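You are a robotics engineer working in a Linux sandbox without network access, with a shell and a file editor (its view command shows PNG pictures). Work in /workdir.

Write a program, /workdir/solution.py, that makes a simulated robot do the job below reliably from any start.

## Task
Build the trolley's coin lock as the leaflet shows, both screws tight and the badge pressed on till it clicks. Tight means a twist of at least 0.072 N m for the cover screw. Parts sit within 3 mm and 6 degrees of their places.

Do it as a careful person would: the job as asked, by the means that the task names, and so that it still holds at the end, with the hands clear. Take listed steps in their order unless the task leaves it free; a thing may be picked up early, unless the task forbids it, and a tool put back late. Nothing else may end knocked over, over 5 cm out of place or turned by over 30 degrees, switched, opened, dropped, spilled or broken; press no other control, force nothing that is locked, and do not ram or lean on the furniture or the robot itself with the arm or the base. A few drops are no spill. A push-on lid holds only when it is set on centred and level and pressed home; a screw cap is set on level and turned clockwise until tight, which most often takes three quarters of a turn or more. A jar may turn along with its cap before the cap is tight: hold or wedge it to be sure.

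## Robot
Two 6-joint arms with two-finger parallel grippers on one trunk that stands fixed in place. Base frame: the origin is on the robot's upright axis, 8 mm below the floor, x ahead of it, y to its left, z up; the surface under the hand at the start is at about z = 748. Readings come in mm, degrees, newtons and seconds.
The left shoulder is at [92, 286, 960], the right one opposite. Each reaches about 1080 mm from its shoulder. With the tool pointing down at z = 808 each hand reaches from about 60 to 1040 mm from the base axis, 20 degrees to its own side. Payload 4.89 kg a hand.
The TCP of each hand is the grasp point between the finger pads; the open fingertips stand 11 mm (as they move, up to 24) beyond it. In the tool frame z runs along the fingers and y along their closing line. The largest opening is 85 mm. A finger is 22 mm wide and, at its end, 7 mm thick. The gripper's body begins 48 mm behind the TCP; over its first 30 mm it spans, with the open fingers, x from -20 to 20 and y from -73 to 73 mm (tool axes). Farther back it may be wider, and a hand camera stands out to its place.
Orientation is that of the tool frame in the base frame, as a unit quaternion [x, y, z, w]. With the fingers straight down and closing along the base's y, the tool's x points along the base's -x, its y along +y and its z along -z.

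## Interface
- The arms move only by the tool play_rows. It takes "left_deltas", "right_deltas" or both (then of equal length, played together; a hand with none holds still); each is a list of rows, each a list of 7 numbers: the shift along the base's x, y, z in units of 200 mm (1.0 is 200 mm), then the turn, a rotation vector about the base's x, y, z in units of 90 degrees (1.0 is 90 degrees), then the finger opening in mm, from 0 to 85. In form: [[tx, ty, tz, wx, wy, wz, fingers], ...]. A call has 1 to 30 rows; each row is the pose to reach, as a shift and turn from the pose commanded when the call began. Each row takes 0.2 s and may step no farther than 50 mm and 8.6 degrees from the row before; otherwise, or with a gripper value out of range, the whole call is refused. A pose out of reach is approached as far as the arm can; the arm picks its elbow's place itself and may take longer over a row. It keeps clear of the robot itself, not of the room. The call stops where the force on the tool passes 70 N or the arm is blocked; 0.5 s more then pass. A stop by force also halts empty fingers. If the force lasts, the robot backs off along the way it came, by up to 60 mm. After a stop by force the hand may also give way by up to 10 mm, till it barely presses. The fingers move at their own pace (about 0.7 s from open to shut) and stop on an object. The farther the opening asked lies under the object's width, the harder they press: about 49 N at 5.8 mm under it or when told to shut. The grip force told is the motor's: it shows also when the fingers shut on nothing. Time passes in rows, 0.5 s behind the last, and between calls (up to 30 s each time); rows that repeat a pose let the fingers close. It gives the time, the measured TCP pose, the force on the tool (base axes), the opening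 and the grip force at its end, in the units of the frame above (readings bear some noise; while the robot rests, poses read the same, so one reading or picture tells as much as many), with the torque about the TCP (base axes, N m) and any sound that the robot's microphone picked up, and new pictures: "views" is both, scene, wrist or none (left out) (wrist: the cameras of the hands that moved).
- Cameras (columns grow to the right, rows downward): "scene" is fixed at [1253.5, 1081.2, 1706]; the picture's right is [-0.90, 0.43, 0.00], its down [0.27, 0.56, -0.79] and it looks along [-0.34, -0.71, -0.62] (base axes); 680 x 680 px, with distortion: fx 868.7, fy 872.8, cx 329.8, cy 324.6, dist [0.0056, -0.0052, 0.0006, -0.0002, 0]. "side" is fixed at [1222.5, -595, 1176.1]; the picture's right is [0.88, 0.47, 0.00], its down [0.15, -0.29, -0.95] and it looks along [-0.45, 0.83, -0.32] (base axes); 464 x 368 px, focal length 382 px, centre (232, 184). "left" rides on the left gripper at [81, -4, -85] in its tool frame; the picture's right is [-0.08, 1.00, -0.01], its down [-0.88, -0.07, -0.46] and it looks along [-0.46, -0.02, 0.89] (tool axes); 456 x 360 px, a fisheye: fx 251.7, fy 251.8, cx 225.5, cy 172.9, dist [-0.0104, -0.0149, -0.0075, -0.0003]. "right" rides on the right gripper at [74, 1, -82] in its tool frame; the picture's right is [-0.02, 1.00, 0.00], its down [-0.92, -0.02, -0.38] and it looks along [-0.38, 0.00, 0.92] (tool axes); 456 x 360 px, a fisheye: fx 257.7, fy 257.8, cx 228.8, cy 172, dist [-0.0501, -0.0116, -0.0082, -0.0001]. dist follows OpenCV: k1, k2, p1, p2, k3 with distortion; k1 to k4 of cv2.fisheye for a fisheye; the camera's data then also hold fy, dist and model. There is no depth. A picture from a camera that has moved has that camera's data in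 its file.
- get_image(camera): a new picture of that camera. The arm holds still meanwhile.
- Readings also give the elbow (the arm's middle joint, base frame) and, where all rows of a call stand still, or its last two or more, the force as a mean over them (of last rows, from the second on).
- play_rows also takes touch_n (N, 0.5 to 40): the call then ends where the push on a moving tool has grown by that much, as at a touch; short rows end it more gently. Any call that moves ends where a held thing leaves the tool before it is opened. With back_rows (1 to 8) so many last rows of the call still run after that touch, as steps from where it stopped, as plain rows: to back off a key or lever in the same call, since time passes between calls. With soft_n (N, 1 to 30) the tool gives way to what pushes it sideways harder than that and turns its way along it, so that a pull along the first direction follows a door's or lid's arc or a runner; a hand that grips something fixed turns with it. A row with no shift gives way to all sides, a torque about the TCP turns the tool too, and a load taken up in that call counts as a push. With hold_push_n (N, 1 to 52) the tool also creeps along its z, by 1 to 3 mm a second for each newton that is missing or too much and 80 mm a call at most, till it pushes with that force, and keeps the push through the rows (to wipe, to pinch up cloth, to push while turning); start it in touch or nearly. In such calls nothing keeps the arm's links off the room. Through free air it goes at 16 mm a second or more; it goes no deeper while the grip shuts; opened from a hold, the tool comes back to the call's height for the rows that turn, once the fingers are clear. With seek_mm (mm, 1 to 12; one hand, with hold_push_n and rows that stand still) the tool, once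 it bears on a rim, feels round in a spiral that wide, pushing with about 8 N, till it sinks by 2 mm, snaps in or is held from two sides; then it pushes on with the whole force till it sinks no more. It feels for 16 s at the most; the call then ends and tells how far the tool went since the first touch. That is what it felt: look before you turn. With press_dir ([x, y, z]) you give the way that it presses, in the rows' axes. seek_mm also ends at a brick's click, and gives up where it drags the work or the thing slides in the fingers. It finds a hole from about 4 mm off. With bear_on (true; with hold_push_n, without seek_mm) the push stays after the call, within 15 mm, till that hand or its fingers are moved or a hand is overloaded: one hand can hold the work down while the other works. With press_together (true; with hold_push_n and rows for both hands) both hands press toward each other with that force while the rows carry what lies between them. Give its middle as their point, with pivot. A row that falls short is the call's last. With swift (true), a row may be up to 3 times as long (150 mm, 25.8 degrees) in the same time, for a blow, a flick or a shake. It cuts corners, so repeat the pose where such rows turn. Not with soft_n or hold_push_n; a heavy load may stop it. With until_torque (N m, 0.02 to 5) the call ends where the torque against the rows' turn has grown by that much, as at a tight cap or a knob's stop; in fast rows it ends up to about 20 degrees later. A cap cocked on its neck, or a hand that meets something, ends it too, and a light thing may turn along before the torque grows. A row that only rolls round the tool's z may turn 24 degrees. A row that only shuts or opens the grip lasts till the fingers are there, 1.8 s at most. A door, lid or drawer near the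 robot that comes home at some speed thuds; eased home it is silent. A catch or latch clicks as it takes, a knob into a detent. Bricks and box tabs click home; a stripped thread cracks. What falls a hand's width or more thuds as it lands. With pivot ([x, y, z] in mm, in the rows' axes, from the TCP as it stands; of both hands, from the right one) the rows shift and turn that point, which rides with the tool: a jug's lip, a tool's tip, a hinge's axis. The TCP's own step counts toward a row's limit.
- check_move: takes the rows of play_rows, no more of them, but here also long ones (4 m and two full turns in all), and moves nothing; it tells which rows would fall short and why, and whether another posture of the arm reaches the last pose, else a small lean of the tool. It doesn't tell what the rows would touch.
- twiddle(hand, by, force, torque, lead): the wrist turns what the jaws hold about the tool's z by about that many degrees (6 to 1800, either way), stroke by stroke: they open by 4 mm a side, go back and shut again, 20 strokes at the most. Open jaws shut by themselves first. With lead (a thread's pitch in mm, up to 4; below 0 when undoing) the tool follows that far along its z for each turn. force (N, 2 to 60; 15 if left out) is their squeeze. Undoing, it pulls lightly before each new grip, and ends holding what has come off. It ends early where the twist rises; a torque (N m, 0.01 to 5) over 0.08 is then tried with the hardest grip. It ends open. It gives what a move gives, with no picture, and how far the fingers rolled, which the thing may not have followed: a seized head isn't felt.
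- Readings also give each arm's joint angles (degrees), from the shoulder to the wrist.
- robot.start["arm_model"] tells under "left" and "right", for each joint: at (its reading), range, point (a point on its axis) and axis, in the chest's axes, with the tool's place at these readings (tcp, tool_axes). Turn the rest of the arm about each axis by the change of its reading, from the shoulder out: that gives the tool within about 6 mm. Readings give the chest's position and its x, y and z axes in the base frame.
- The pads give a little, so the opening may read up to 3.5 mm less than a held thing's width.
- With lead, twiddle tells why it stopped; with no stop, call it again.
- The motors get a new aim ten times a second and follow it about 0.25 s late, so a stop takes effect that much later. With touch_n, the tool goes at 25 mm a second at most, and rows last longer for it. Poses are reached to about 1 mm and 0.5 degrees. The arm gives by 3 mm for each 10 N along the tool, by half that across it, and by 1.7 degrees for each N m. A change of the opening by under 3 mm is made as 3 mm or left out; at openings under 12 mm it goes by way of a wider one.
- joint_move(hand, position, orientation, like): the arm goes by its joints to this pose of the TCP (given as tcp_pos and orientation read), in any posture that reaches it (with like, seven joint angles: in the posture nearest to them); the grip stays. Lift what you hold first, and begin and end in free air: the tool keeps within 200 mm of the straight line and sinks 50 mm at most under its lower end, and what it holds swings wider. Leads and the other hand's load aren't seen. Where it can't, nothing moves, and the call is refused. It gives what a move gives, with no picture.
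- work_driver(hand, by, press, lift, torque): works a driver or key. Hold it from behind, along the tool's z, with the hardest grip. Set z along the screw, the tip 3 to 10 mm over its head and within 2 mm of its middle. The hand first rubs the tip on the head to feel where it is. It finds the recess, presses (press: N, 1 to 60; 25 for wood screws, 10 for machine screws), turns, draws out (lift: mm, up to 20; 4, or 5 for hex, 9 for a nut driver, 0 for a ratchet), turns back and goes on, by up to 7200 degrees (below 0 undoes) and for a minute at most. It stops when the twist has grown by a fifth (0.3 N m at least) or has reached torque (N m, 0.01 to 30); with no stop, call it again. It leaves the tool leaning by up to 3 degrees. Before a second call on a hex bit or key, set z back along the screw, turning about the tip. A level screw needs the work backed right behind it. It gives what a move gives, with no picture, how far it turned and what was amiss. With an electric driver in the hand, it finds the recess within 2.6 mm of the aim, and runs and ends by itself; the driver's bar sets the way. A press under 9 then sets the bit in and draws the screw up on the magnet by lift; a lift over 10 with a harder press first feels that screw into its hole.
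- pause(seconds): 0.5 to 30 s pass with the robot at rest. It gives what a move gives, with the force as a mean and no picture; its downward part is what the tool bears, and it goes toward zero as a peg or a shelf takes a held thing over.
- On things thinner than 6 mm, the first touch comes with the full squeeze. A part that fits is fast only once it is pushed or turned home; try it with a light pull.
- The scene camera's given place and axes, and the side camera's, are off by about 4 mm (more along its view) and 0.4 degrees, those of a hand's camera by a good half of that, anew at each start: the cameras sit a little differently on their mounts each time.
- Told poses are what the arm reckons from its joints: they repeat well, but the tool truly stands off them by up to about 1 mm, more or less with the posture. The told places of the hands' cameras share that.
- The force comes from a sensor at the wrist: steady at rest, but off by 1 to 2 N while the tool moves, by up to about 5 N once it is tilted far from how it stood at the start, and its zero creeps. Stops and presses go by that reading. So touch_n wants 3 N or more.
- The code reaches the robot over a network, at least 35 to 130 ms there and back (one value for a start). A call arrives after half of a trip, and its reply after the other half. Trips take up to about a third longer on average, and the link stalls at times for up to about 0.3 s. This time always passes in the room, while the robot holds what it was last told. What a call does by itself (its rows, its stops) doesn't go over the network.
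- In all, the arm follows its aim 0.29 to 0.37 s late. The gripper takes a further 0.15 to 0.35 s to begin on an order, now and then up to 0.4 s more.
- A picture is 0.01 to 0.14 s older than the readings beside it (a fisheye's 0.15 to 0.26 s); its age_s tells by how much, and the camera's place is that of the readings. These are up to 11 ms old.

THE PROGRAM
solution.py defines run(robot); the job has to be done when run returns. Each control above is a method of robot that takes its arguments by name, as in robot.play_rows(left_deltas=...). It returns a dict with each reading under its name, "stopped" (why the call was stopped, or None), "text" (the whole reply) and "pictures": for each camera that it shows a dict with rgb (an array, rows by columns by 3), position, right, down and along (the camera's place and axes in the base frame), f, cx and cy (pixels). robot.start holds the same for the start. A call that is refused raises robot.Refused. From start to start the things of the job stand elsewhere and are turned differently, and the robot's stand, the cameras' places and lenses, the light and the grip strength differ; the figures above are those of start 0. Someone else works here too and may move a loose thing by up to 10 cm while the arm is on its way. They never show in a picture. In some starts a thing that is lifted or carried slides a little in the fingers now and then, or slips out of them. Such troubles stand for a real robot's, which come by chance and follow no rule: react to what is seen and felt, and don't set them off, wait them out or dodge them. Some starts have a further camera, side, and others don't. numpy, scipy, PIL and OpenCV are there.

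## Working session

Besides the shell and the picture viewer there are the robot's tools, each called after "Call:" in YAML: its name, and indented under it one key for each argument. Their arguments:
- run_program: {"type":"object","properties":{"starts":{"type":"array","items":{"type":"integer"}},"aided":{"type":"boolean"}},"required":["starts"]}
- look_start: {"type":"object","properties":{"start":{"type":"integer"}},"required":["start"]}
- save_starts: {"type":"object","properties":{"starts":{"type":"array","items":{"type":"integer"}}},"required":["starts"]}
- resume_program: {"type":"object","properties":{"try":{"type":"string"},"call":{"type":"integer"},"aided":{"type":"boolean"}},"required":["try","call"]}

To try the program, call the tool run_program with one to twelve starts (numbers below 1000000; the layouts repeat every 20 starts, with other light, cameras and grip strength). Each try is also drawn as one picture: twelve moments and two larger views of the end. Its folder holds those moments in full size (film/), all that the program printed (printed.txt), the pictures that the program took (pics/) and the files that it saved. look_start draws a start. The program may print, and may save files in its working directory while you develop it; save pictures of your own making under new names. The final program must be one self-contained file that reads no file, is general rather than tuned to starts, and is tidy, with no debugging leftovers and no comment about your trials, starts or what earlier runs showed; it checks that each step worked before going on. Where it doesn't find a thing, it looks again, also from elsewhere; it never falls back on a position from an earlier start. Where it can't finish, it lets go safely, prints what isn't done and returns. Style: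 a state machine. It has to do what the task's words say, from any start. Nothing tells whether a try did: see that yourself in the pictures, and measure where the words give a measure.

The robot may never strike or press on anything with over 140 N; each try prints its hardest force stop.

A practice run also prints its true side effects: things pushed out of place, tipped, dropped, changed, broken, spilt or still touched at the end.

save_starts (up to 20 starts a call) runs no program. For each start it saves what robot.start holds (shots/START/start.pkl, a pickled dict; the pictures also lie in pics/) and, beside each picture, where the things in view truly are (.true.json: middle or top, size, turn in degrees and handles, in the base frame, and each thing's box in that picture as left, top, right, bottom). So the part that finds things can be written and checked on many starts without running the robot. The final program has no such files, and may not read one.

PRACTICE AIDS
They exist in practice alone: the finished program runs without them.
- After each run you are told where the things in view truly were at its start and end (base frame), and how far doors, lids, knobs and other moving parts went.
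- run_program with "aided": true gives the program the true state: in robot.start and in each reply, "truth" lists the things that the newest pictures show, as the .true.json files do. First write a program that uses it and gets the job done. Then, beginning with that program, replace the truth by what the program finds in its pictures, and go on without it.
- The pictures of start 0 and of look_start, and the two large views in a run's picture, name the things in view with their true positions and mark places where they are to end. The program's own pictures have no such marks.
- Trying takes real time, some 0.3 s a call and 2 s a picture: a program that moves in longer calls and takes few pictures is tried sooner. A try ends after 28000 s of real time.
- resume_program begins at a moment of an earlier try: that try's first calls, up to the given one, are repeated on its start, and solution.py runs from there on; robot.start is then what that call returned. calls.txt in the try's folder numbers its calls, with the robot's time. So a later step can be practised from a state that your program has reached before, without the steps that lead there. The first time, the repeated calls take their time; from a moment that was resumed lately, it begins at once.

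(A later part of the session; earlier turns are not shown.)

```bash
cd /workdir && cat src/m_job.py | head -420
```

```text
# ---------------------------------------------------------------------------
# The job, as a state machine: each state does one thing and returns the next
# ---------------------------------------------------------------------------

MOST_TROUBLES = 10
MOST_PLANS = 30
HARDEST_PUSH = 52
PATCHES = [((-40, 0, 0), 20), ((40, 0, 0), 20), ((150, 0, -FLOOR_HEIGHT), 60),
           *[((x, 0, -FLOOR_HEIGHT), 30) for x in (-45, 45)],
           *[((x, y, -FLOOR_HEIGHT), 60) for x in (-10, 150) for y in (-400, -200, 200, 400)]]


class Hopeless(Exception):
    """The job can't be finished."""


def unmoved(before, part):
    """Whether a part is still about at the pose for which a way was planned."""
    change = part.pose @ inverse(before)
    return norm(carry(change, part.middle) - part.middle) < 4 and abs(yaw_of(change)) < 6


def followed(way, before, part):
    """The way, moved along with its part from the pose that it was planned for."""
    start, now = carry(before, way.hold.point), carry(part.pose, way.hold.point)
    return replace(way, start=level(*now, yaw_of(part.pose @ inverse(before))) @ shift(*-start) @ way.start)


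class Job:
    """slack are the seats of the screws still to tighten.

    leads are the spots at which a search has already turned up the part of the present step,
    and jolted tells that something may have knocked against the seated parts.
    """

    def __init__(self, robot):
        self.robot, self.hands = robot, Hands(robot)
        self.slack = [seat for kind, seat in STEPS if kind is COVER_SCREW]
        self.clicked, self.jolted, self.leads = False, False, []
        self.part = self.way = self.goal = None
        self.plans = self.shifts = self.surprises = self.tries = self.troubles = 0

    @property
    def bench(self):
        return self.hands.bench

    @property
    def steps(self):
        """The steps whose seats are still empty."""
        parts = self.bench.parts if self.bench else []
        return [(kind, seat) for kind, seat in STEPS if not any(np.array_equal(part.seat, seat) for part in parts)]

    def run(self):
        state = self.survey
        while state:
            try:
                state = state()
            except (Trouble, Hopeless, ValueError, self.robot.Refused) as trouble:
                print(f"Trouble: {trouble}")
                self.troubles, self.jolted = self.troubles + 1, True
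                if isinstance(trouble, Slipped):
                    self.hands.lose_load()
                state = self.give_up if isinstance(trouble, Hopeless) or self.troubles > MOST_TROUBLES else self.go_on

    def survey(self):
        self.hands.survey(self.troubles)
        return self.next_step

    def next_step(self):
        self.part, self.leads = None, []
        self.plans = self.shifts = self.surprises = self.troubles = 0
        for arm in self.hands.arms:
            arm.linkage.shunned.clear()
        return self.go_on

    def go_on(self):
        """Takes the present step up from where it stands."""
        load = self.hands.load
        if self.bench is None:
            return self.survey
        if load is self.bench.driver:
            return self.drive if self.slack else self.stow_driver
        if load:
            return self.seat if self.way.seats else self.set_down
        if self.slack and len(self.bench.seated(COVER_SCREW)) == len(SIDES):
            return self.fetch_driver
        if self.steps:
            return self.plan
        return self.finish if self.clicked else self.press_badge

    def plan(self):
        """Picks the part for this step and a way to bring it on toward its seat."""
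        (kind, seat), bench = self.steps[0], self.bench
        self.plans += 1
        if self.plans > MOST_PLANS:
            raise Hopeless(f"the {kind.name} couldn't be brought to its place")
        arms, goal = self.hands.arms, bench.housing @ seat
        self.part = self.part or min(bench.loose(kind), key=lambda part: Planner(arms, bench, part).effort(goal))
        if not self.part.known:
            return self.seek_part
        if self.jolted and self.part.middle[2] < bench.housing[2, 3] - POCKET_DEPTH and not bench.cover:
            return self.recheck
        self.way = Planner(arms, bench, self.part).best_way(goal, 25 + 10 * self.shifts)
        if self.way is None:
            self.part.known = False
            raise Trouble(f"there is no way to take the {kind.name}")
        return self.approach

    def sighting(self, spot, radius, distance):
        """The likeliest pose of the lost part near a spot, with its merit, which is less where it has been sought in vain."""
        found = [(None, 0)]
        for pose, merit in self.bench.rummage(self.part, self.hands.look_around(spot, radius, distance), spot):
            doubts = sum(norm(lead - carry(pose, self.part.kind.shape.middle)) < 12 for lead in self.leads)
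            found.append((pose, merit - 0.05 * doubts))
        return max(found, key=lambda entry: entry[1])

    def seek_part(self):
        """Looks for a lost part, first where it last was and then ever farther off, and closely at whatever may be it."""
        part, bench, found = self.part, self.bench, []
        patches = [(np.r_[part.middle[:2], bench.table], 60), *[(carry(bench.housing, spot), size) for spot, size in PATCHES]]
        for count, (spot, radius) in enumerate(sorted(patches, key=lambda patch: norm((patch[0] - part.middle)[:2]))):
            pose, merit = self.sighting(spot, radius, 215)
            if merit > FAINT:
                found.append(self.sighting(carry(pose, part.kind.shape.middle), min(radius, 35), 160))
            if any(merit > max(CONVINCING, 0.6 - 0.05 * count) for _, merit in found):
                break
        part.pose, part.known = best_of(found, part.kind.name), True
        self.leads.append(part.middle)
        return self.plan

    def recheck(self):
        """Looks whether the parts in the open housing still sit; the step of one that doesn't is done anew."""
        hands, bench, steps = self.hands, self.bench, len(self.steps)
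        views = [hands.look_at(carry(bench.housing, spot), 160) for spot in ((5, -20, 5), (-30, 20, 5))]
        bench.measure_housing(views)
        for part in bench.parts:
            if part.seat is not None and max(bench.shown(part, view) for view in views) > 0.6:
                if not bench.sits(part, part.pose, views):
                    part.seat = None
        self.jolted = False
        return self.plan if len(self.steps) == steps else self.next_step

    def approach(self):
        """Looks at the part from above and from the hover, from where it is then taken."""
        hands, bench, part, way = self.hands, self.bench, self.part, self.way
        planned = part.pose
        hands.use(way.arm)
        first = hands.look_at(part.middle, like=way.start @ way.grasp)
        bench.review(first)
        if not (part.known and unmoved(planned, part)):
            return self.reconsider
        if way.drags:
            hands.drag(part, followed(way, planned, part))
            return self.look_again
        second = hands.hover_over(followed(way, planned, part))
        if not (bench.confirm(part, [second]) and bench.confirm(part, [first, second]) and unmoved(planned, part)):
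            return self.reconsider
        self.tries = 0
        hands.take(part, followed(way, planned, part))
        return self.go_on

    def reconsider(self):
        """A part that is time and again not where it was thought may lie on another face, so it is sought anew."""
        self.surprises += 1
        self.part.known &= self.surprises % 3 > 0
        return self.plan

    def set_down(self):
        hands = self.hands
        if strains(hands.arm, self.way.goal @ self.way.grasp, self.way.opening, self.bench.obstacles())[0] == np.inf:
            return self.set_aside
        hands.bring(self.way.goal)
        hands.lower(self.way.goal @ hands.way.grasp, 14)
        hands.release()
        self.part.pose = self.bench.on_table(self.part, self.part.levelled)
        return self.look_again

    def look_again(self):
        """Sees where a shifted part has come to rest."""
        self.shifts += 1
        self.bench.confirm(self.part, [self.hands.look_at(self.part.middle)], CERTAIN)
        return self.plan

    def seat(self):
        hands, bench, kind = self.hands, self.bench, self.part.kind
        in_housing = inverse(bench.housing) @ self.way.goal
        view = hands.bring(self.way.goal)
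        bench.measure_housing([view], crates_for(kind.shape, view.tool @ hands.in_hand, 1))
        seat = self.steps[0][1]
        self.goal = seat @ turn(z=15 * round(yaw_of(in_housing) / 15))
        short = 4 * round((in_housing - seat)[2, 3] / 4) if kind is COVER_SCREW else 0
        goal, hands.arm.sounds = shift(z=short) @ bench.housing @ self.goal, ""
        self.tries += 1
        if self.tries > 2 + kind.threaded or not hands.can_hold_at(goal):
            return self.set_aside
        if kind.threaded:
            hands.thread(goal, kind.entry - short, self.tries - 1)
        else:
            hands.nest(goal)
        hands.release()
        return self.inspect

    def set_aside(self):
        """Finds a spot of the table for a part that has to be gripped anew."""
        ways = Planner(self.hands.arms, self.bench, self.part).set_downs(self.hands.way)
        if not ways:
            raise Hopeless(f"the {self.part.kind.name} can't be put down")
        self.way = ways[0]
        return self.set_down

    def inspect(self):
        """Checks that the part sits in its place; if it doesn't, it is taken again."""
        hands, bench, part = self.hands, self.bench, self.part
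        part.pose = bench.housing @ self.goal
        views = [hands.arm.look(), hands.look_at(part.middle, 160)]
        bench.measure_housing(views)
        if not bench.sits(part, bench.housing @ self.goal, views):
            raise Trouble(f"the {part.kind.name} doesn't sit in its place")
        part.seat = self.steps[0][1]
        if part.kind is LOCK_COVER:
            bench.measure_housing(views)
        return self.next_step

    def fetch_driver(self):
        hands, bench = self.hands, self.bench
        driver, planned = bench.driver, bench.driver.pose
        if not driver.known:
            raise Hopeless("the screwdriver is lost")
        heads = [carry(bench.housing @ seat, SCREW_HEAD) for seat in self.slack]
        way = next(iter(driver_pickings(hands.arms, driver.levelled, heads, bench.obstacles(driver))), None)
        if way is None:
            raise Hopeless("there is no way to bring the screwdriver to the screws")
        hands.use(way.arm)
        first = hands.look_at(carry(driver.pose, way.hold.point), 230 + 20 * self.troubles, like=way.start @ way.grasp)
        views = [first, hands.hover_over(way, DRIVER_LIFT)]
        if not bench.confirm(driver, views):
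            driver.known = True
            driver.pose = find_driver(Sweep(views, planned[:2, 3], 200, 2), bench.table)
            raise Trouble("the screwdriver has been moved")
        hands.take(driver, followed(way, planned, driver))
        hands.measure_load(hands.arm.look())
        bench.socket = upright(hands.taken_at @ hands.in_hand, (0, 0, SCREWDRIVER.entry))
        return self.next_step

    def drive(self):
        """Runs a screw in till the driver's clutch clicks."""
        hands, bench, arm = self.hands, self.bench, self.hands.arm
        head = carry(bench.housing @ self.slack[0], SCREW_HEAD)
        goal = driver_over(arm, hands.way.grasp, head, bench.obstacles())[1]
        view = hands.bring(goal, DRIVER_HOVER)
        bench.measure_housing([view], crates_for(DRIVER, view.tool @ hands.in_hand, 1))
        aside = arm.aim[:3, :2] @ around(2.5, 4)[self.troubles]
        tool = shift(*carry(bench.housing @ self.slack[0], SCREW_HEAD) - head + aside) @ goal @ inverse(hands.in_hand)
        arm.move(shift(z=12) @ tool, step=6)
        if arm.feel(shift(z=6) @ tool):
            arm.move(shift(z=5) @ arm.aim)
        arm.sounds = ""
        stopped = arm.call("work_driver", hand=arm.hand, by=7200, press=10, lift=4, torque=0.3)
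        arm.aim = arm.tool
        depth = tool[2, 3] - arm.tool[2, 3]
        hands.rise()
        if "click" not in arm.sounds or not 1 < depth < 11:
            raise Trouble(f"the screw didn't come tight ({stopped})")
        self.slack.pop(0)
        return self.next_step

    def stow_driver(self):
        hands = self.hands
        hands.bring(self.bench.socket, DRIVER_LIFT)
        hands.thread(self.bench.socket, SCREWDRIVER.entry, self.troubles)
        hands.release()
        return self.next_step

    def press_badge(self):
        """Presses on the badge with the shut fingers, ever harder, till it clicks."""
        hands, arm, badge = self.hands, self.hands.arm, self.bench.seated(COIN_BADGE)[0]
        hands.rise()
        arm.grip(0)
        top = carry(self.bench.housing @ badge.seat, [0, 0, BADGE.high[2] + fingertip(0)])
        tool = level(*top, arm.linkage.stance(arm.aim)[3]) @ DOWN
        hands.go(shift(z=HOVER) @ tool)
        hands.hover = arm.aim[2, 3]
        arm.move(shift(z=8) @ tool, step=12)
        arm.feel(shift(z=-5) @ tool)
        for force in (20, 35, HARDEST_PUSH, HARDEST_PUSH, 55, 58, 61):
            if force <= HARDEST_PUSH:
                arm.rest(10, hold_push_n=force, soft_n=2)
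            else:
                arm.play([shift(z=-np.clip(0.35 * (force - arm.reading("force")[2]), 0, 2)) @ arm.aim] * 3)
                arm.aim = arm.tool
            self.clicked = "snap" in arm.sounds or "click" in arm.sounds
            if self.clicked:
                break
        arm.ease()
        if not self.clicked:
            raise Trouble("the badge didn't click")
        return self.finish

    def give_up(self):
        """Puts back what is held, and says what is left to do."""
        hands = self.hands
        with contextlib.suppress(Trouble, ValueError, self.robot.Refused):
            if hands.load:
                spot = hands.taken_at @ hands.in_hand
                hands.bring(spot, DRIVER_LIFT if hands.load is self.bench.driver else HOVER)
                hands.lower(hands.taken_at, hands.hover - hands.taken_at[2, 3])
                hands.release()
        undone = [f"seat the {kind.name}" for kind, _ in self.steps] + ["tighten a cover screw"] * len(self.slack)
        print("Not done:", ", ".join(undone + ["press the badge on"]))
        return self.finish

    def finish(self):
        """Takes the hand clear of the work."""
        with contextlib.suppress(Trouble, ValueError, self.robot.Refused):
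            if self.bench:
                self.hands.park()


def run(robot):
    Job(robot).run()
```

```bash
cd /workdir && cat src/k_hands.py
```

```text
# ---------------------------------------------------------------------------
# The two arms at the bench: one works while the other waits aside
# ---------------------------------------------------------------------------

PARKING = (480, 430, 1150, 0, 0, 0)
SURVEY = [((560, 380, 1150, 0, 0, 0), 85), ((700, 330, 1110, 0, 0, 0), 50), ((700, 120, 1110, 0, 0, 0), 20),
          ((780, 60, 1110, 120, 0, -8), 85), ((800, 150, 1110, 135, 0, -20), 85), ((820, 330, 1110, 150, 0, -20), 85),
          (PARKING, 85)]
HEADROOM = 38.0
ON_THE_RIM = 2.5


def own_side(arm, stance):
    """The tool pose for a stance that is given for the left arm."""
    return tool_poses(np.multiply(stance, (1, arm.side, 1, arm.side, arm.side, 1)))[0]


class Hands:
    """arm is the working one; it holds the part load, taken in some way, at the pose in_hand in its tool's frame."""

    def __init__(self, robot):
        readings = dict(robot.start)
        self.arms = [Arm(robot, hand, readings) for hand in ("left", "right")]
        self.arm, self.bench = self.arms[0], None
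        self.load = self.in_hand = self.way = self.taken_at = self.hover = None

    def survey(self, attempt):
        """Looks over the table with both hands, sets their cameras right, and finds the things."""
        views, aside = {arm: [] for arm in self.arms}, shift(*-around(35, 60)[attempt])
        for arm in self.arms:
            arm.move(shift(z=max(0, PARKING[2] - arm.aim[2, 3])) @ arm.aim)
            arm.move(own_side(arm, PARKING))
        for arm in self.arms:
            for stance, arm.opening in SURVEY:
                arm.move(aside @ own_side(arm, stance))
                views[arm].append(arm.look())
            arm.correct(best_of([camera_shift(views[arm][:3])], "pair of finger pads"), views[arm])
        all_views = sum(views.values(), [])
        housing = find_housing(all_views)
        for arm in self.arms:
            turns = [camera_turn(HOUSING, housing, views[arm], guess) for guess in around(0.4)]
            arm.correct(arm.correction @ best_of(turns, "housing"), views[arm])
        self.bench = Bench(housing, all_views)
        self.bench.measure_housing([self.look_at(housing[:3, 3])])

    def use(self, arm):
        if arm is not self.arm:
            self.park()
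            self.arm = arm

    def park(self):
        self.go(own_side(self.arm, PARKING))

    def balls(self):
        """Balls that cover the working gripper and its load."""
        balls = [self.arm.balls()]
        if self.load:
            points = self.load.kind.shape.points
            balls.append(np.insert(carry(self.in_hand, points[::1 + len(points) // 60]), 3, 2.0, 1))
        return np.concatenate(balls)

    def rise(self):
        """Goes straight back up to the height from which the tool last went down among the things."""
        if self.hover is not None:
            self.arm.move(shift(z=self.hover - self.arm.aim[2, 3]) @ self.arm.aim, step=12)
        self.hover = None

    def go(self, pose):
        self.rise()
        route = find_route(self.arm.linkage, self.arm.aim, pose, self.balls(), self.bench.obstacles(headroom=HEADROOM))
        if route is None:
            self.arm.linkage.shunned.append(pose)
            raise Trouble(f"the {self.arm.hand} arm has no clear route")
        self.arm.follow(route)

    def hover_over(self, way, height=HOVER):
        """Goes over the start of a way with the fingers opened for it. Returns the view from there."""
        arm = self.arm
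        if clearances(arm.linkage, arm.aim, arm.balls(way.opening), self.bench.obstacles())[0] > 2:
            arm.grip(way.opening)
        self.go(shift(z=height) @ way.start @ way.grasp)
        if way.opening != arm.opening:
            arm.grip(way.opening)
        return arm.look()

    def viewpoint(self, target, distance=185.0, like=None):
        arm = self.arm
        return find_viewpoint(arm.linkage, arm.mount[:3, 3], target, distance, arm.aim if like is None else like,
                              self.balls(), self.bench.obstacles(headroom=HEADROOM), self.bench.rig())

    def look_at(self, target, distance=185.0, like=None):
        pose = self.viewpoint(target, distance, like)
        if pose is None:
            raise Trouble(f"the {self.arm.hand} camera can't get near enough")
        self.go(pose)
        return self.arm.look()

    def look_around(self, spot, radius, distance):
        """Views of a spot from three sides, by the nearer arm."""
        self.use(min(self.arms, key=lambda arm: norm(arm.linkage.base - spot) - 100 * (arm is self.arm)))
        targets = [spot + [x, y, 0] for x, y in disc(0, 0, -2 * radius, 3)]
        return [self.look_at(target, distance) for target in targets if self.viewpoint(target, distance) is not None]

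    def take(self, part, way):
        """Goes down from the hover over a part, grips it and lifts it."""
        arm, tool, self.hover = self.arm, way.start @ way.grasp, self.arm.aim[2, 3]
        arm.move(shift(z=self.hover - tool[2, 3] - 8) @ tool)
        if not arm.feel(shift(z=5) @ tool, 7, step=4):
            arm.feel(shift(z=-2 * part.tipped) @ tool, 5)
        if arm.tool[2, 3] - tool[2, 3] < 3:
            arm.grip(way.hold.width - way.hold.squeeze)
        if not max(1.2, way.hold.width - 5) < arm.width < way.opening - PICK_PLAY + 2.5 or arm.reading("finger_force") < 5:
            arm.grip(way.opening)
            if part.kind is not SCREWDRIVER:
                part.known = False
                arm.linkage.shunned.append(tool)
            raise Trouble(f"the {part.kind.name} wasn't gripped")
        x, _, z = (inverse(tool) @ arm.tool)[:3, 3]
        self.way = replace(way, grasp=way.grasp @ shift(x, 0, z))
        self.load, self.in_hand, self.taken_at, part.known = part, inverse(self.way.grasp), arm.tool, False
        self.rise()

    def drag(self, part, way):
        """Reaches in over a part from the way's goal, bears lightly on its top and draws it out."""
        arm, start, end = self.arm, way.start @ way.grasp, way.goal @ way.grasp
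        self.hover_over(replace(way, start=way.goal))
        self.hover = arm.aim[2, 3]
        arm.move(shift(z=DRAG_HOVER) @ end, step=12)
        arm.feel(shift(z=DRAG_HOVER) @ start, 7, step=4)
        arm.feel(shift(z=-DRAG_HOVER) @ start)
        pull = (end - arm.aim)[:2, 3]
        arm.play([shift(*pull * min(k / 24, 1)) @ arm.aim for k in range(1, 27)], hold_push_n=4, press_dir=[0, 0, -1])
        part.pose = way.goal
        self.rise()

    def measure_load(self, view):
        """Finds how far the load has sunk or turned between the fingers."""
        kind, point = self.load.kind, self.way.hold.point
        frame = level(*view.tool[:3, 3], math.degrees(math.atan2(-view.tool[0, 1], view.tool[1, 1])))
        gripped = inverse(frame) @ view.tool @ inverse(self.way.grasp)
        swing = min(6, 150 / kind.shape.radius)
        moves = [(0, 0, -sink, 0, pitch, 0) for sink in (0, 2.5, 5) for pitch in (0, -swing, swing)]
        moves += [(0, 0, 0, side * kind.sway, 0, side * swing) for side in SIDES]
        shows = np.less(kind.blur, UNSEEN)
        guesses = [nudged(gripped, move, point) for move in np.unique(np.array(moves) * shows, axis=0)]
        spread = np.where(shows, (0.15, 0.15, 2, max(0.3, kind.sway), swing / 3, swing / 3), 0.1)
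        pose, support = best_fit(kind.shape, guesses, [view.within(frame)], spread, pivot=point)
        if support > CONVINCING:
            change = np.r_[carry(pose, point) - carry(gripped, point), rotation_of(pose @ inverse(gripped))]
            self.in_hand = inverse(view.tool) @ frame @ nudged(gripped, change * (np.abs(change) > kind.blur), point)

    def bring(self, goal, height=HOVER):
        """Carries the load to a height over a goal, and looks how it hangs. Returns that view."""
        self.go(shift(z=height) @ goal @ self.way.grasp)
        self.hover = self.arm.aim[2, 3]
        view = self.arm.look()
        self.measure_load(view)
        return view

    def can_hold_at(self, goal):
        """Whether the load, as it hangs now, can be held at a goal."""
        tool, crates = goal @ inverse(self.in_hand), self.bench.obstacles()
        return (norm(rotation_of(self.in_hand @ self.way.grasp)) < 20
                and clearances(self.arm.linkage, tool, self.arm.balls(), crates)[0] > -4)

    def lower(self, tool, start):
        """Lowers the tool toward a pose from a height over it, till it touches. Returns how far it stays above."""
        self.arm.move(shift(z=start) @ tool, step=12)
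        self.arm.feel(shift(z=-2) @ tool)
        return self.arm.tool[2, 3] - tool[2, 3]

    def nest(self, goal):
        """Lowers the load into a pocket, feeling round for it where it lands on the rim."""
        kind = self.load.kind
        if self.lower(goal @ inverse(self.in_hand), kind.entry + 7) > ON_THE_RIM:
            felt = self.arm.rest(3, hold_push_n=10, seek_mm=3)
            self.arm.ease()
            if not felt and (self.arm.tool @ self.in_hand - goal)[2, 3] > ON_THE_RIM:
                raise Trouble(f"the {kind.name} didn't go in")

    def thread(self, goal, entry, attempt):
        """Lowers the load onto a pin or into a hole that begins at some height; where it misses, it tries round about."""
        tool, radius = goal @ inverse(self.in_hand), 1.2 + attempt % 3
        for offset in [(0, 0), *disc(0, 0, 2 * radius, round(4 * radius))]:
            if self.lower(shift(*tool[:2, :2] @ offset) @ tool, entry + 7) < max(4.5, entry / 3):
                return
            self.arm.move(shift(z=4) @ self.arm.aim)
        raise Trouble(f"the {self.load.kind.name} didn't go in")

    def release(self):
        part, arm = self.load, self.arm
        part.pose, part.known, self.load = arm.tool @ self.in_hand, True, None
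        width = max(self.way.hold.width, arm.width - 1)
        arm.grip(max(width + RELEASE_PLAY, LEAST_OPENING) if part.kind is not SCREWDRIVER else self.way.opening)
        self.rise()

    def lose_load(self):
        """Notes that the load has slipped out where the tool is now."""
        if self.load:
            self.load.pose, self.load = self.arm.tool @ self.in_hand, None
```

```bash
cd /workdir && cat src/j_bench.py
```

```text
# ---------------------------------------------------------------------------
# What is known of the table and the things on it
# ---------------------------------------------------------------------------

FAINT, CONVINCING, CLEAR, CERTAIN = 0.25, 0.4, 0.5, 0.6
SEAT_SHIFT, SEAT_TURN = 2.6, 4.5
FACING = (-45, 45)
LEVEL = (3, 3, 3, 0.01, 0.01, 3)
FALLEN = (3, 3, 0.3, 1, 1, 5)
PERCHED = (3, 3, 4, 8, 8, 5)
WORK_AREA = (330, 480)
STRIP_HOLES = [(kind, shift(0, 45 * k, 3)) for k, kind in enumerate([COVER_SCREW, COVER_SCREW, PAWL_BUFFER, PAWL_BUFFER])]


@dataclass(eq=False)
class Part:
    """pose is where the part was last seen, and seat its place in the housing once it is built in."""

    kind: Kind
    pose: np.ndarray
    known: bool = False
    seat: np.ndarray = None

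    @property
    def middle(self):
        return carry(self.pose, self.kind.shape.middle)

    @property
    def rest(self):
        return min(self.kind.rests, key=lambda rest: tilt_of(self.pose @ inverse(rest)))

    @property
    def tipped(self):
        return tilt_of(self.rest) > 0

    @property
    def levelled(self):
        """The pose without a slant that the part may have, kept in place where it is held."""
        return upright(self.pose @ inverse(self.rest), carry(self.rest, self.kind.holds[0].point)) @ self.rest

    @property
    def yaw_spread(self):
        return 0.001 if self.kind.turns == ANY_WAY and not self.tipped else 5


def best_of(found, name):
    pose, merit = max(found, key=lambda entry: entry[1], default=(None, 0))
    if merit < CONVINCING:
        raise Trouble(f"the {name} wasn't found")
    return pose


def find_housing(views):
    sweep = Sweep(views, (780, 100), WORK_AREA, 2.5)
    return best_of([entry for z in (780, 795, 810, 825) for entry in sweep.find(HOUSING, shift(z=z), FACING, LEVEL, 2)],
                   "housing")


def find_driver(sweep, table):
    return best_of(sweep.find(DRIVER, shift(z=table + 6), FACING), "screwdriver")


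def find_carton(views, spot):
    """A crate round the carton that stands on the table near a spot, in a list; empty if none shows."""
    sweep = Sweep(nearest_views(views, spot + np.insert(around(100), 2, 90, 1), count=4), spot, 200, 5)
    found = [(score, top, pose) for top in CARTON_TOPS for height in range(75, 120, 10)
             for pose, score in sweep.guesses(top, shift(z=spot[2] + height), (0, 180), 1)]
    return [crate(pose, top.low - (16, 16, pose[2, 3] - spot[2]), top.high + 16)
            for _, top, pose in sorted(found, key=lambda entry: entry[0])[-1:]]


def agreement(views, points):
    """How well the views agree on the pattern over a grid of points: near 1 where a printed face truly lies there."""
    seen = np.array([ndimage.binary_erosion(view.sees(points), iterations=3) for view in views])
    greys = np.array([tones(view.colours(points))[..., 2] for view in views])
    patterns = (ndimage.gaussian_filter(greys, (0, 1.5, 1.5)) - ndimage.gaussian_filter(greys, (0, 5, 5))) * seen
    own = (patterns**2).sum(0)
    return (patterns.sum(0) ** 2 - own).sum() / (((seen.sum(0) - 1) * own).sum() + 5)


def find_leaflet(views, foot):
    """The leaflet's pose at the middle of its lower edge, and its width; foot is the table under the housing."""
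    sweep, rest = Sweep(views, foot[:2, 3] - [200, 0], WORK_AREA, 4), shift(z=foot[2, 3] + 4) @ LEAFLET_SLOPE
    across = np.arange(-400, 400, 2.0)
    face = np.array([[(x, y, 0) for y in across] for x in range(-250, 0, 4)])
    boards = [fit(shape, guess, views, (6, 6, 0.5, 0.01, 0.01, 3))[0] for shape in map(leaflet_shape, range(370, 490, 12))
              for guess, _ in sweep.guesses(shape, rest, FACING, 2)]
    board = best_of([(pose, agreement(views, carry(pose, face[:, 120:280:2]))) for pose in boards], "leaflet")
    points = carry(board, face)
    paper, shown = 0, 0.1
    for view in views:
        seen, colours = view.sees(points), tones(view.colours(points))
        inner = colours[seen & (np.abs(across) < 130)]
        if len(inner) > 500:
            alike = norm((colours - np.median(inner, 0)) / [0.06, 0.08, 0.3]) < 1
            paper, shown = paper + (seen & alike).sum(0), shown + seen.sum(0)
    gain = np.cumsum(paper / shown - 0.3)
    last = np.argmax(gain - np.minimum.accumulate(gain))
    first = np.argmin(gain[:last + 1])
    return board @ shift(y=(across[first] + across[last]) / 2), max(across[last] - across[first], 380)


class Bench:
    """The fixtures and the parts, as first found in some views from above.

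    closer tells by how much the margins round the leaflet and the cartons are cut, so that an arm can reach past.
    """

    def __init__(self, housing, views):
        self.housing = fit(HOUSING, housing, views, LEVEL)[0]
        sweep = Sweep(views, housing[:2, 3], WORK_AREA, 2.5)
        self.strip = best_of(sweep.find(STRIP, shift(z=self.table), FACING), "strip with the screws")
        self.socket = find_driver(sweep, self.table)
        self.driver = Part(SCREWDRIVER, self.socket, True)
        board, width = find_leaflet(views, self.housing @ shift(z=-FLOOR_HEIGHT))
        block = level(*self.socket[:2, 3], self.table, yaw_of(housing))
        self.leaflet, self.closer = crate(board, (-0.72 * width, -width / 2 - 3, -9), (4, width / 2 + 3, 1)), 0
        self.cartons = [box for side in SIDES
                        for box in find_carton(views, carry(housing, (-245, side * 495, -FLOOR_HEIGHT)))]
        self.furniture = [
            crate(board @ inverse(LEAFLET_SLOPE), (-0.46 * width, -width / 2, -4), (0, width / 2, 0)),
            crate(block, (-36, -54, 0), (36, 138, 70)), crate(block, (-17, 68, 0), (17, 102, 196)),
            *crates_for(STRIP, self.strip)]
        self.parts = [Part(kind, self.strip @ hole, True) for kind, hole in STRIP_HOLES]
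        self.parts += [Part(kind, self.housing) for kind in (
            LOCK_COVER, COIN_DRAWER, COIN_BADGE, GUIDE_PLATE, CHAIN_ANCHOR, LOCKING_SLIDE, LOCK_PAWL, LOCK_PAWL)]
        self.search(views, housing[:2, 3], WORK_AREA)

    @property
    def table(self):
        return self.housing[2, 3] - FLOOR_HEIGHT

    @property
    def cover(self):
        """The cover once it is on the housing."""
        return next(iter(self.seated(LOCK_COVER)), None)

    def on_table(self, part, pose):
        """A part's pose, raised or lowered so that it touches the table."""
        return shift(z=self.table - carry(pose, part.kind.shape.corners)[:, 2].min()) @ pose

    def is_perched(self, part):
        """Whether a part lies on or against something, so that it can't be gripped true."""
        height = (part.pose - self.on_table(part, part.pose))[2, 3]
        return part.kind.sway < 1 and (height > 2 or tilt_of(part.pose @ inverse(part.rest)) > 5)

    def loose(self, kind=None):
        return [part for part in self.parts if part.seat is None and kind in (None, part.kind)]

    def seated(self, kind):
        return [part for part in self.parts if part.seat is not None and part.kind is kind]

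    def part_crates(self, without=None, margin=0.0):
        return [box for part in [*self.parts, self.driver] if part.known and part is not without
                for box in crates_for(part.kind.shape, part.pose, margin)]

    def rig(self):
        """Crates round the housing and the piece of the trolley's handle that bears it."""
        return crates_for(HOUSING, self.housing) + [crate(self.housing, *corners) for corners in HANDLE]

    def things(self, without=None):
        into, half = self.leaflet
        leaflet = into, half - np.multiply(self.closer, (1, 1, 0.3))
        return [leaflet, *self.furniture, *self.rig(), *self.part_crates(without)]

    def obstacles(self, without=None, headroom=0.0):
        table = crate(shift(z=self.table), (250, -1200, -100), (1500, 1200, headroom))
        return [*self.things(without), *[(into, half - self.closer) for into, half in self.cartons], table]

    def measure_housing(self, views, blinds=()):
        """Fits the housing, or the cover on it, anew, so that it is known as the looking arm reckons places just now."""
        pose, support = fit(COVER if self.cover else HOUSING, self.housing, views, (1, 1, 0.3, 0.01, 0.01, 0.2),
                            blinds=[*blinds, *self.part_crates(self.cover, margin=1)])
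        if support > CLEAR:
            for part in self.parts:
                move = shift(*(pose - self.housing)[:3, 3]) if part.seat is None else pose @ inverse(self.housing)
                part.pose = move @ part.pose
            self.housing = pose

    def refit(self, part, near, views):
        """The pose at which a part shows best near another, and the merit of that."""
        kind, blinds = part.kind, self.things(part)
        yaws = (0,) if 180 in kind.turns or kind.turns == ANY_WAY else (0, 180)
        guesses = [nudged(near, (x, y, 0, 0, 0, yaw), kind.shape.middle) for x, y in around(2.5) for yaw in yaws]
        spread = 3, 3, 0.05, kind.sway, kind.sway, Part(kind, near).yaw_spread
        pose, support = best_fit(kind.shape, guesses, views, spread, blinds)
        return pose, support * (0.7 + 0.3 * likeness(kind.shape, pose, views, blinds))

    def confirm(self, part, views, least=CONVINCING):
        """Fits a part anew near where it was. Tells whether it is still there."""
        pose, merit = self.refit(part, part.pose, views)
        part.known = merit > least
        if part.known:
            part.pose = pose
        return part.known

    def sits(self, part, goal, views):
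        """Fits a part that has been let go over its seat. Tells whether it is there and straight."""
        shape, blinds = part.kind.shape, self.things(part)
        pose, support = fit(shape, goal, views, (1, 1, 0.3, 0.3, 0.3, part.yaw_spread), blinds=blinds)
        if support < CERTAIN:
            moves = [(x, y, z, 0, 0, 0) for x, y in around(3) for z in (0, 4)]
            guesses = [nudged(goal, move) for move in moves + [(0, 0, 0, 0, 0, k * part.yaw_spread) for k in range(-5, 6)]]
            astray = best_fit(shape, guesses, views, (3, 3, 3, 6, 6, part.yaw_spread), blinds)
            if astray[1] > support + 0.12:
                pose, support = astray
        top, off = (*shape.middle[:2], shape.high[2]), inverse(goal) @ pose
        in_place = (norm(carry(off, top) - top) < SEAT_SHIFT and abs(yaw_of(off)) < SEAT_TURN
                    and tilt_of(off) < max(SEAT_TURN, 150 / shape.radius))
        part.known = support > CONVINCING
        part.pose = pose if part.known and not in_place else goal
        return part.known and in_place

    def shown(self, part, view):
        """The share of a part that a view shows."""
        return view.sees(carry(part.pose, part.kind.shape.core), self.things(part)).mean()

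    def review(self, view):
        """Checks the loose parts that a view should show, and searches it for those that have gone."""
        for part in self.loose():
            if part.known and norm(part.middle - view.eye) < 330 and self.shown(part, view) > 0.9:
                if not self.confirm(part, [view]):
                    self.search([view], part.middle, 150)

    def weighed(self, shape, found, views):
        """Poses with merits, the best first; a merit is cut where little of the shape shows or it hardly stands out."""
        crates, weighed = self.things(), []
        for pose, merit in found:
            shown = sum(view.sees(carry(pose, shape.points), crates).mean() for view in views) / min(len(views), 1.6)
            nearest = nearest_views(views, carry(pose, shape.points), crates)
            weighed.append((pose, merit * min(1, 0.3 + 0.75 * shown) * prominence(shape, pose, nearest, crates)))
        return sorted(weighed, key=lambda entry: -entry[1])

    def search(self, views, middle, half):
        """Searches a patch of the table for all the parts whose places aren't known, lying as they did."""
        sweep = Sweep(views, middle, half, 1.5 if np.max(half) > 250 else 1.0, self.things())
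        for part in self.loose():
            if not part.known:
                sweep.crates, shape = self.things(), part.kind.shape
                for pose, merit in self.weighed(shape, sweep.find(shape, shift(z=self.table) @ part.rest), views)[:1]:
                    if merit > (FAINT if shape.vivid else CONVINCING):
                        part.pose, part.known = pose, True

    def perches(self):
        """The middles of the raised faces on which a falling part may stay."""
        tops = [carry(self.strip, top) for top in ((0, 20, 17), (0, 110, 8))]
        tops += [carry(self.housing, (0, side * 98, z)) for side in SIDES for z in (-56, -11)]
        tops += [carry(part.pose, (0, 0, 24)) for part in self.parts if part.kind is LOCK_COVER and part.known]
        return tops + [carry(self.housing, (0, 0, z)) for z in (0, 10) if not self.cover]

    def rummage(self, part, views, middle):
        """Poses with their merits at which a part may have come down near a spot: on any face, also on other things."""
        shape, others = part.kind.shape, self.part_crates(self.cover, margin=1)
        found = [self.refit(part, self.strip @ hole, views) for kind, hole in STRIP_HOLES if kind is part.kind]
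        if part.kind is COVER_SCREW:
            foot = carry(self.housing, (10, 0, 3))
            stuck = Sweep(views, foot, 45, 1.0).guesses(shape, shift(z=foot[2]), (0, 1), 4)
            found += [best_fit(shape, [guess], views, (3, 3, 4, 2, 2, 0.01), self.things()) for guess, _ in stuck]
        sweep = Sweep(views, middle, 150, 1.0, self.things())
        for rest in part.kind.rests:
            found += sweep.find(shape, shift(z=self.table) @ rest, spread=FALLEN, count=3)
        for top in self.perches():
            if norm((top - middle)[:2]) < 130:
                sweep = Sweep(views, top, 70, 1.0)
                for rest in part.kind.rests:
                    for pose, merit in sweep.find(shape, shift(z=top[2]) @ rest, spread=PERCHED, count=2):
                        if gaps_to(self.things(), carry(pose, shape.points)[None], 0)[0] < 3:
                            found.append((pose, 0.9 * merit))
        return [(pose, merit * (1 - tilt_of(pose) / 1200)) for pose, merit in self.weighed(shape, found, views)
                if (gaps_to(others, carry(pose, shape.core)[:, None], 0) > 0).mean() > 0.8]

    def room_for(self, part, poses, heights=(0, 25, 50)):
        """For each pose of a part, how far it is from all that stands beside it or overhangs it."""
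        points = np.array([carry(pose, part.kind.shape.points[::9]) for pose in poses])
        return gaps_to(self.things(part) + self.cartons, np.concatenate([points + (0, 0, z) for z in heights], 1), 0)
```

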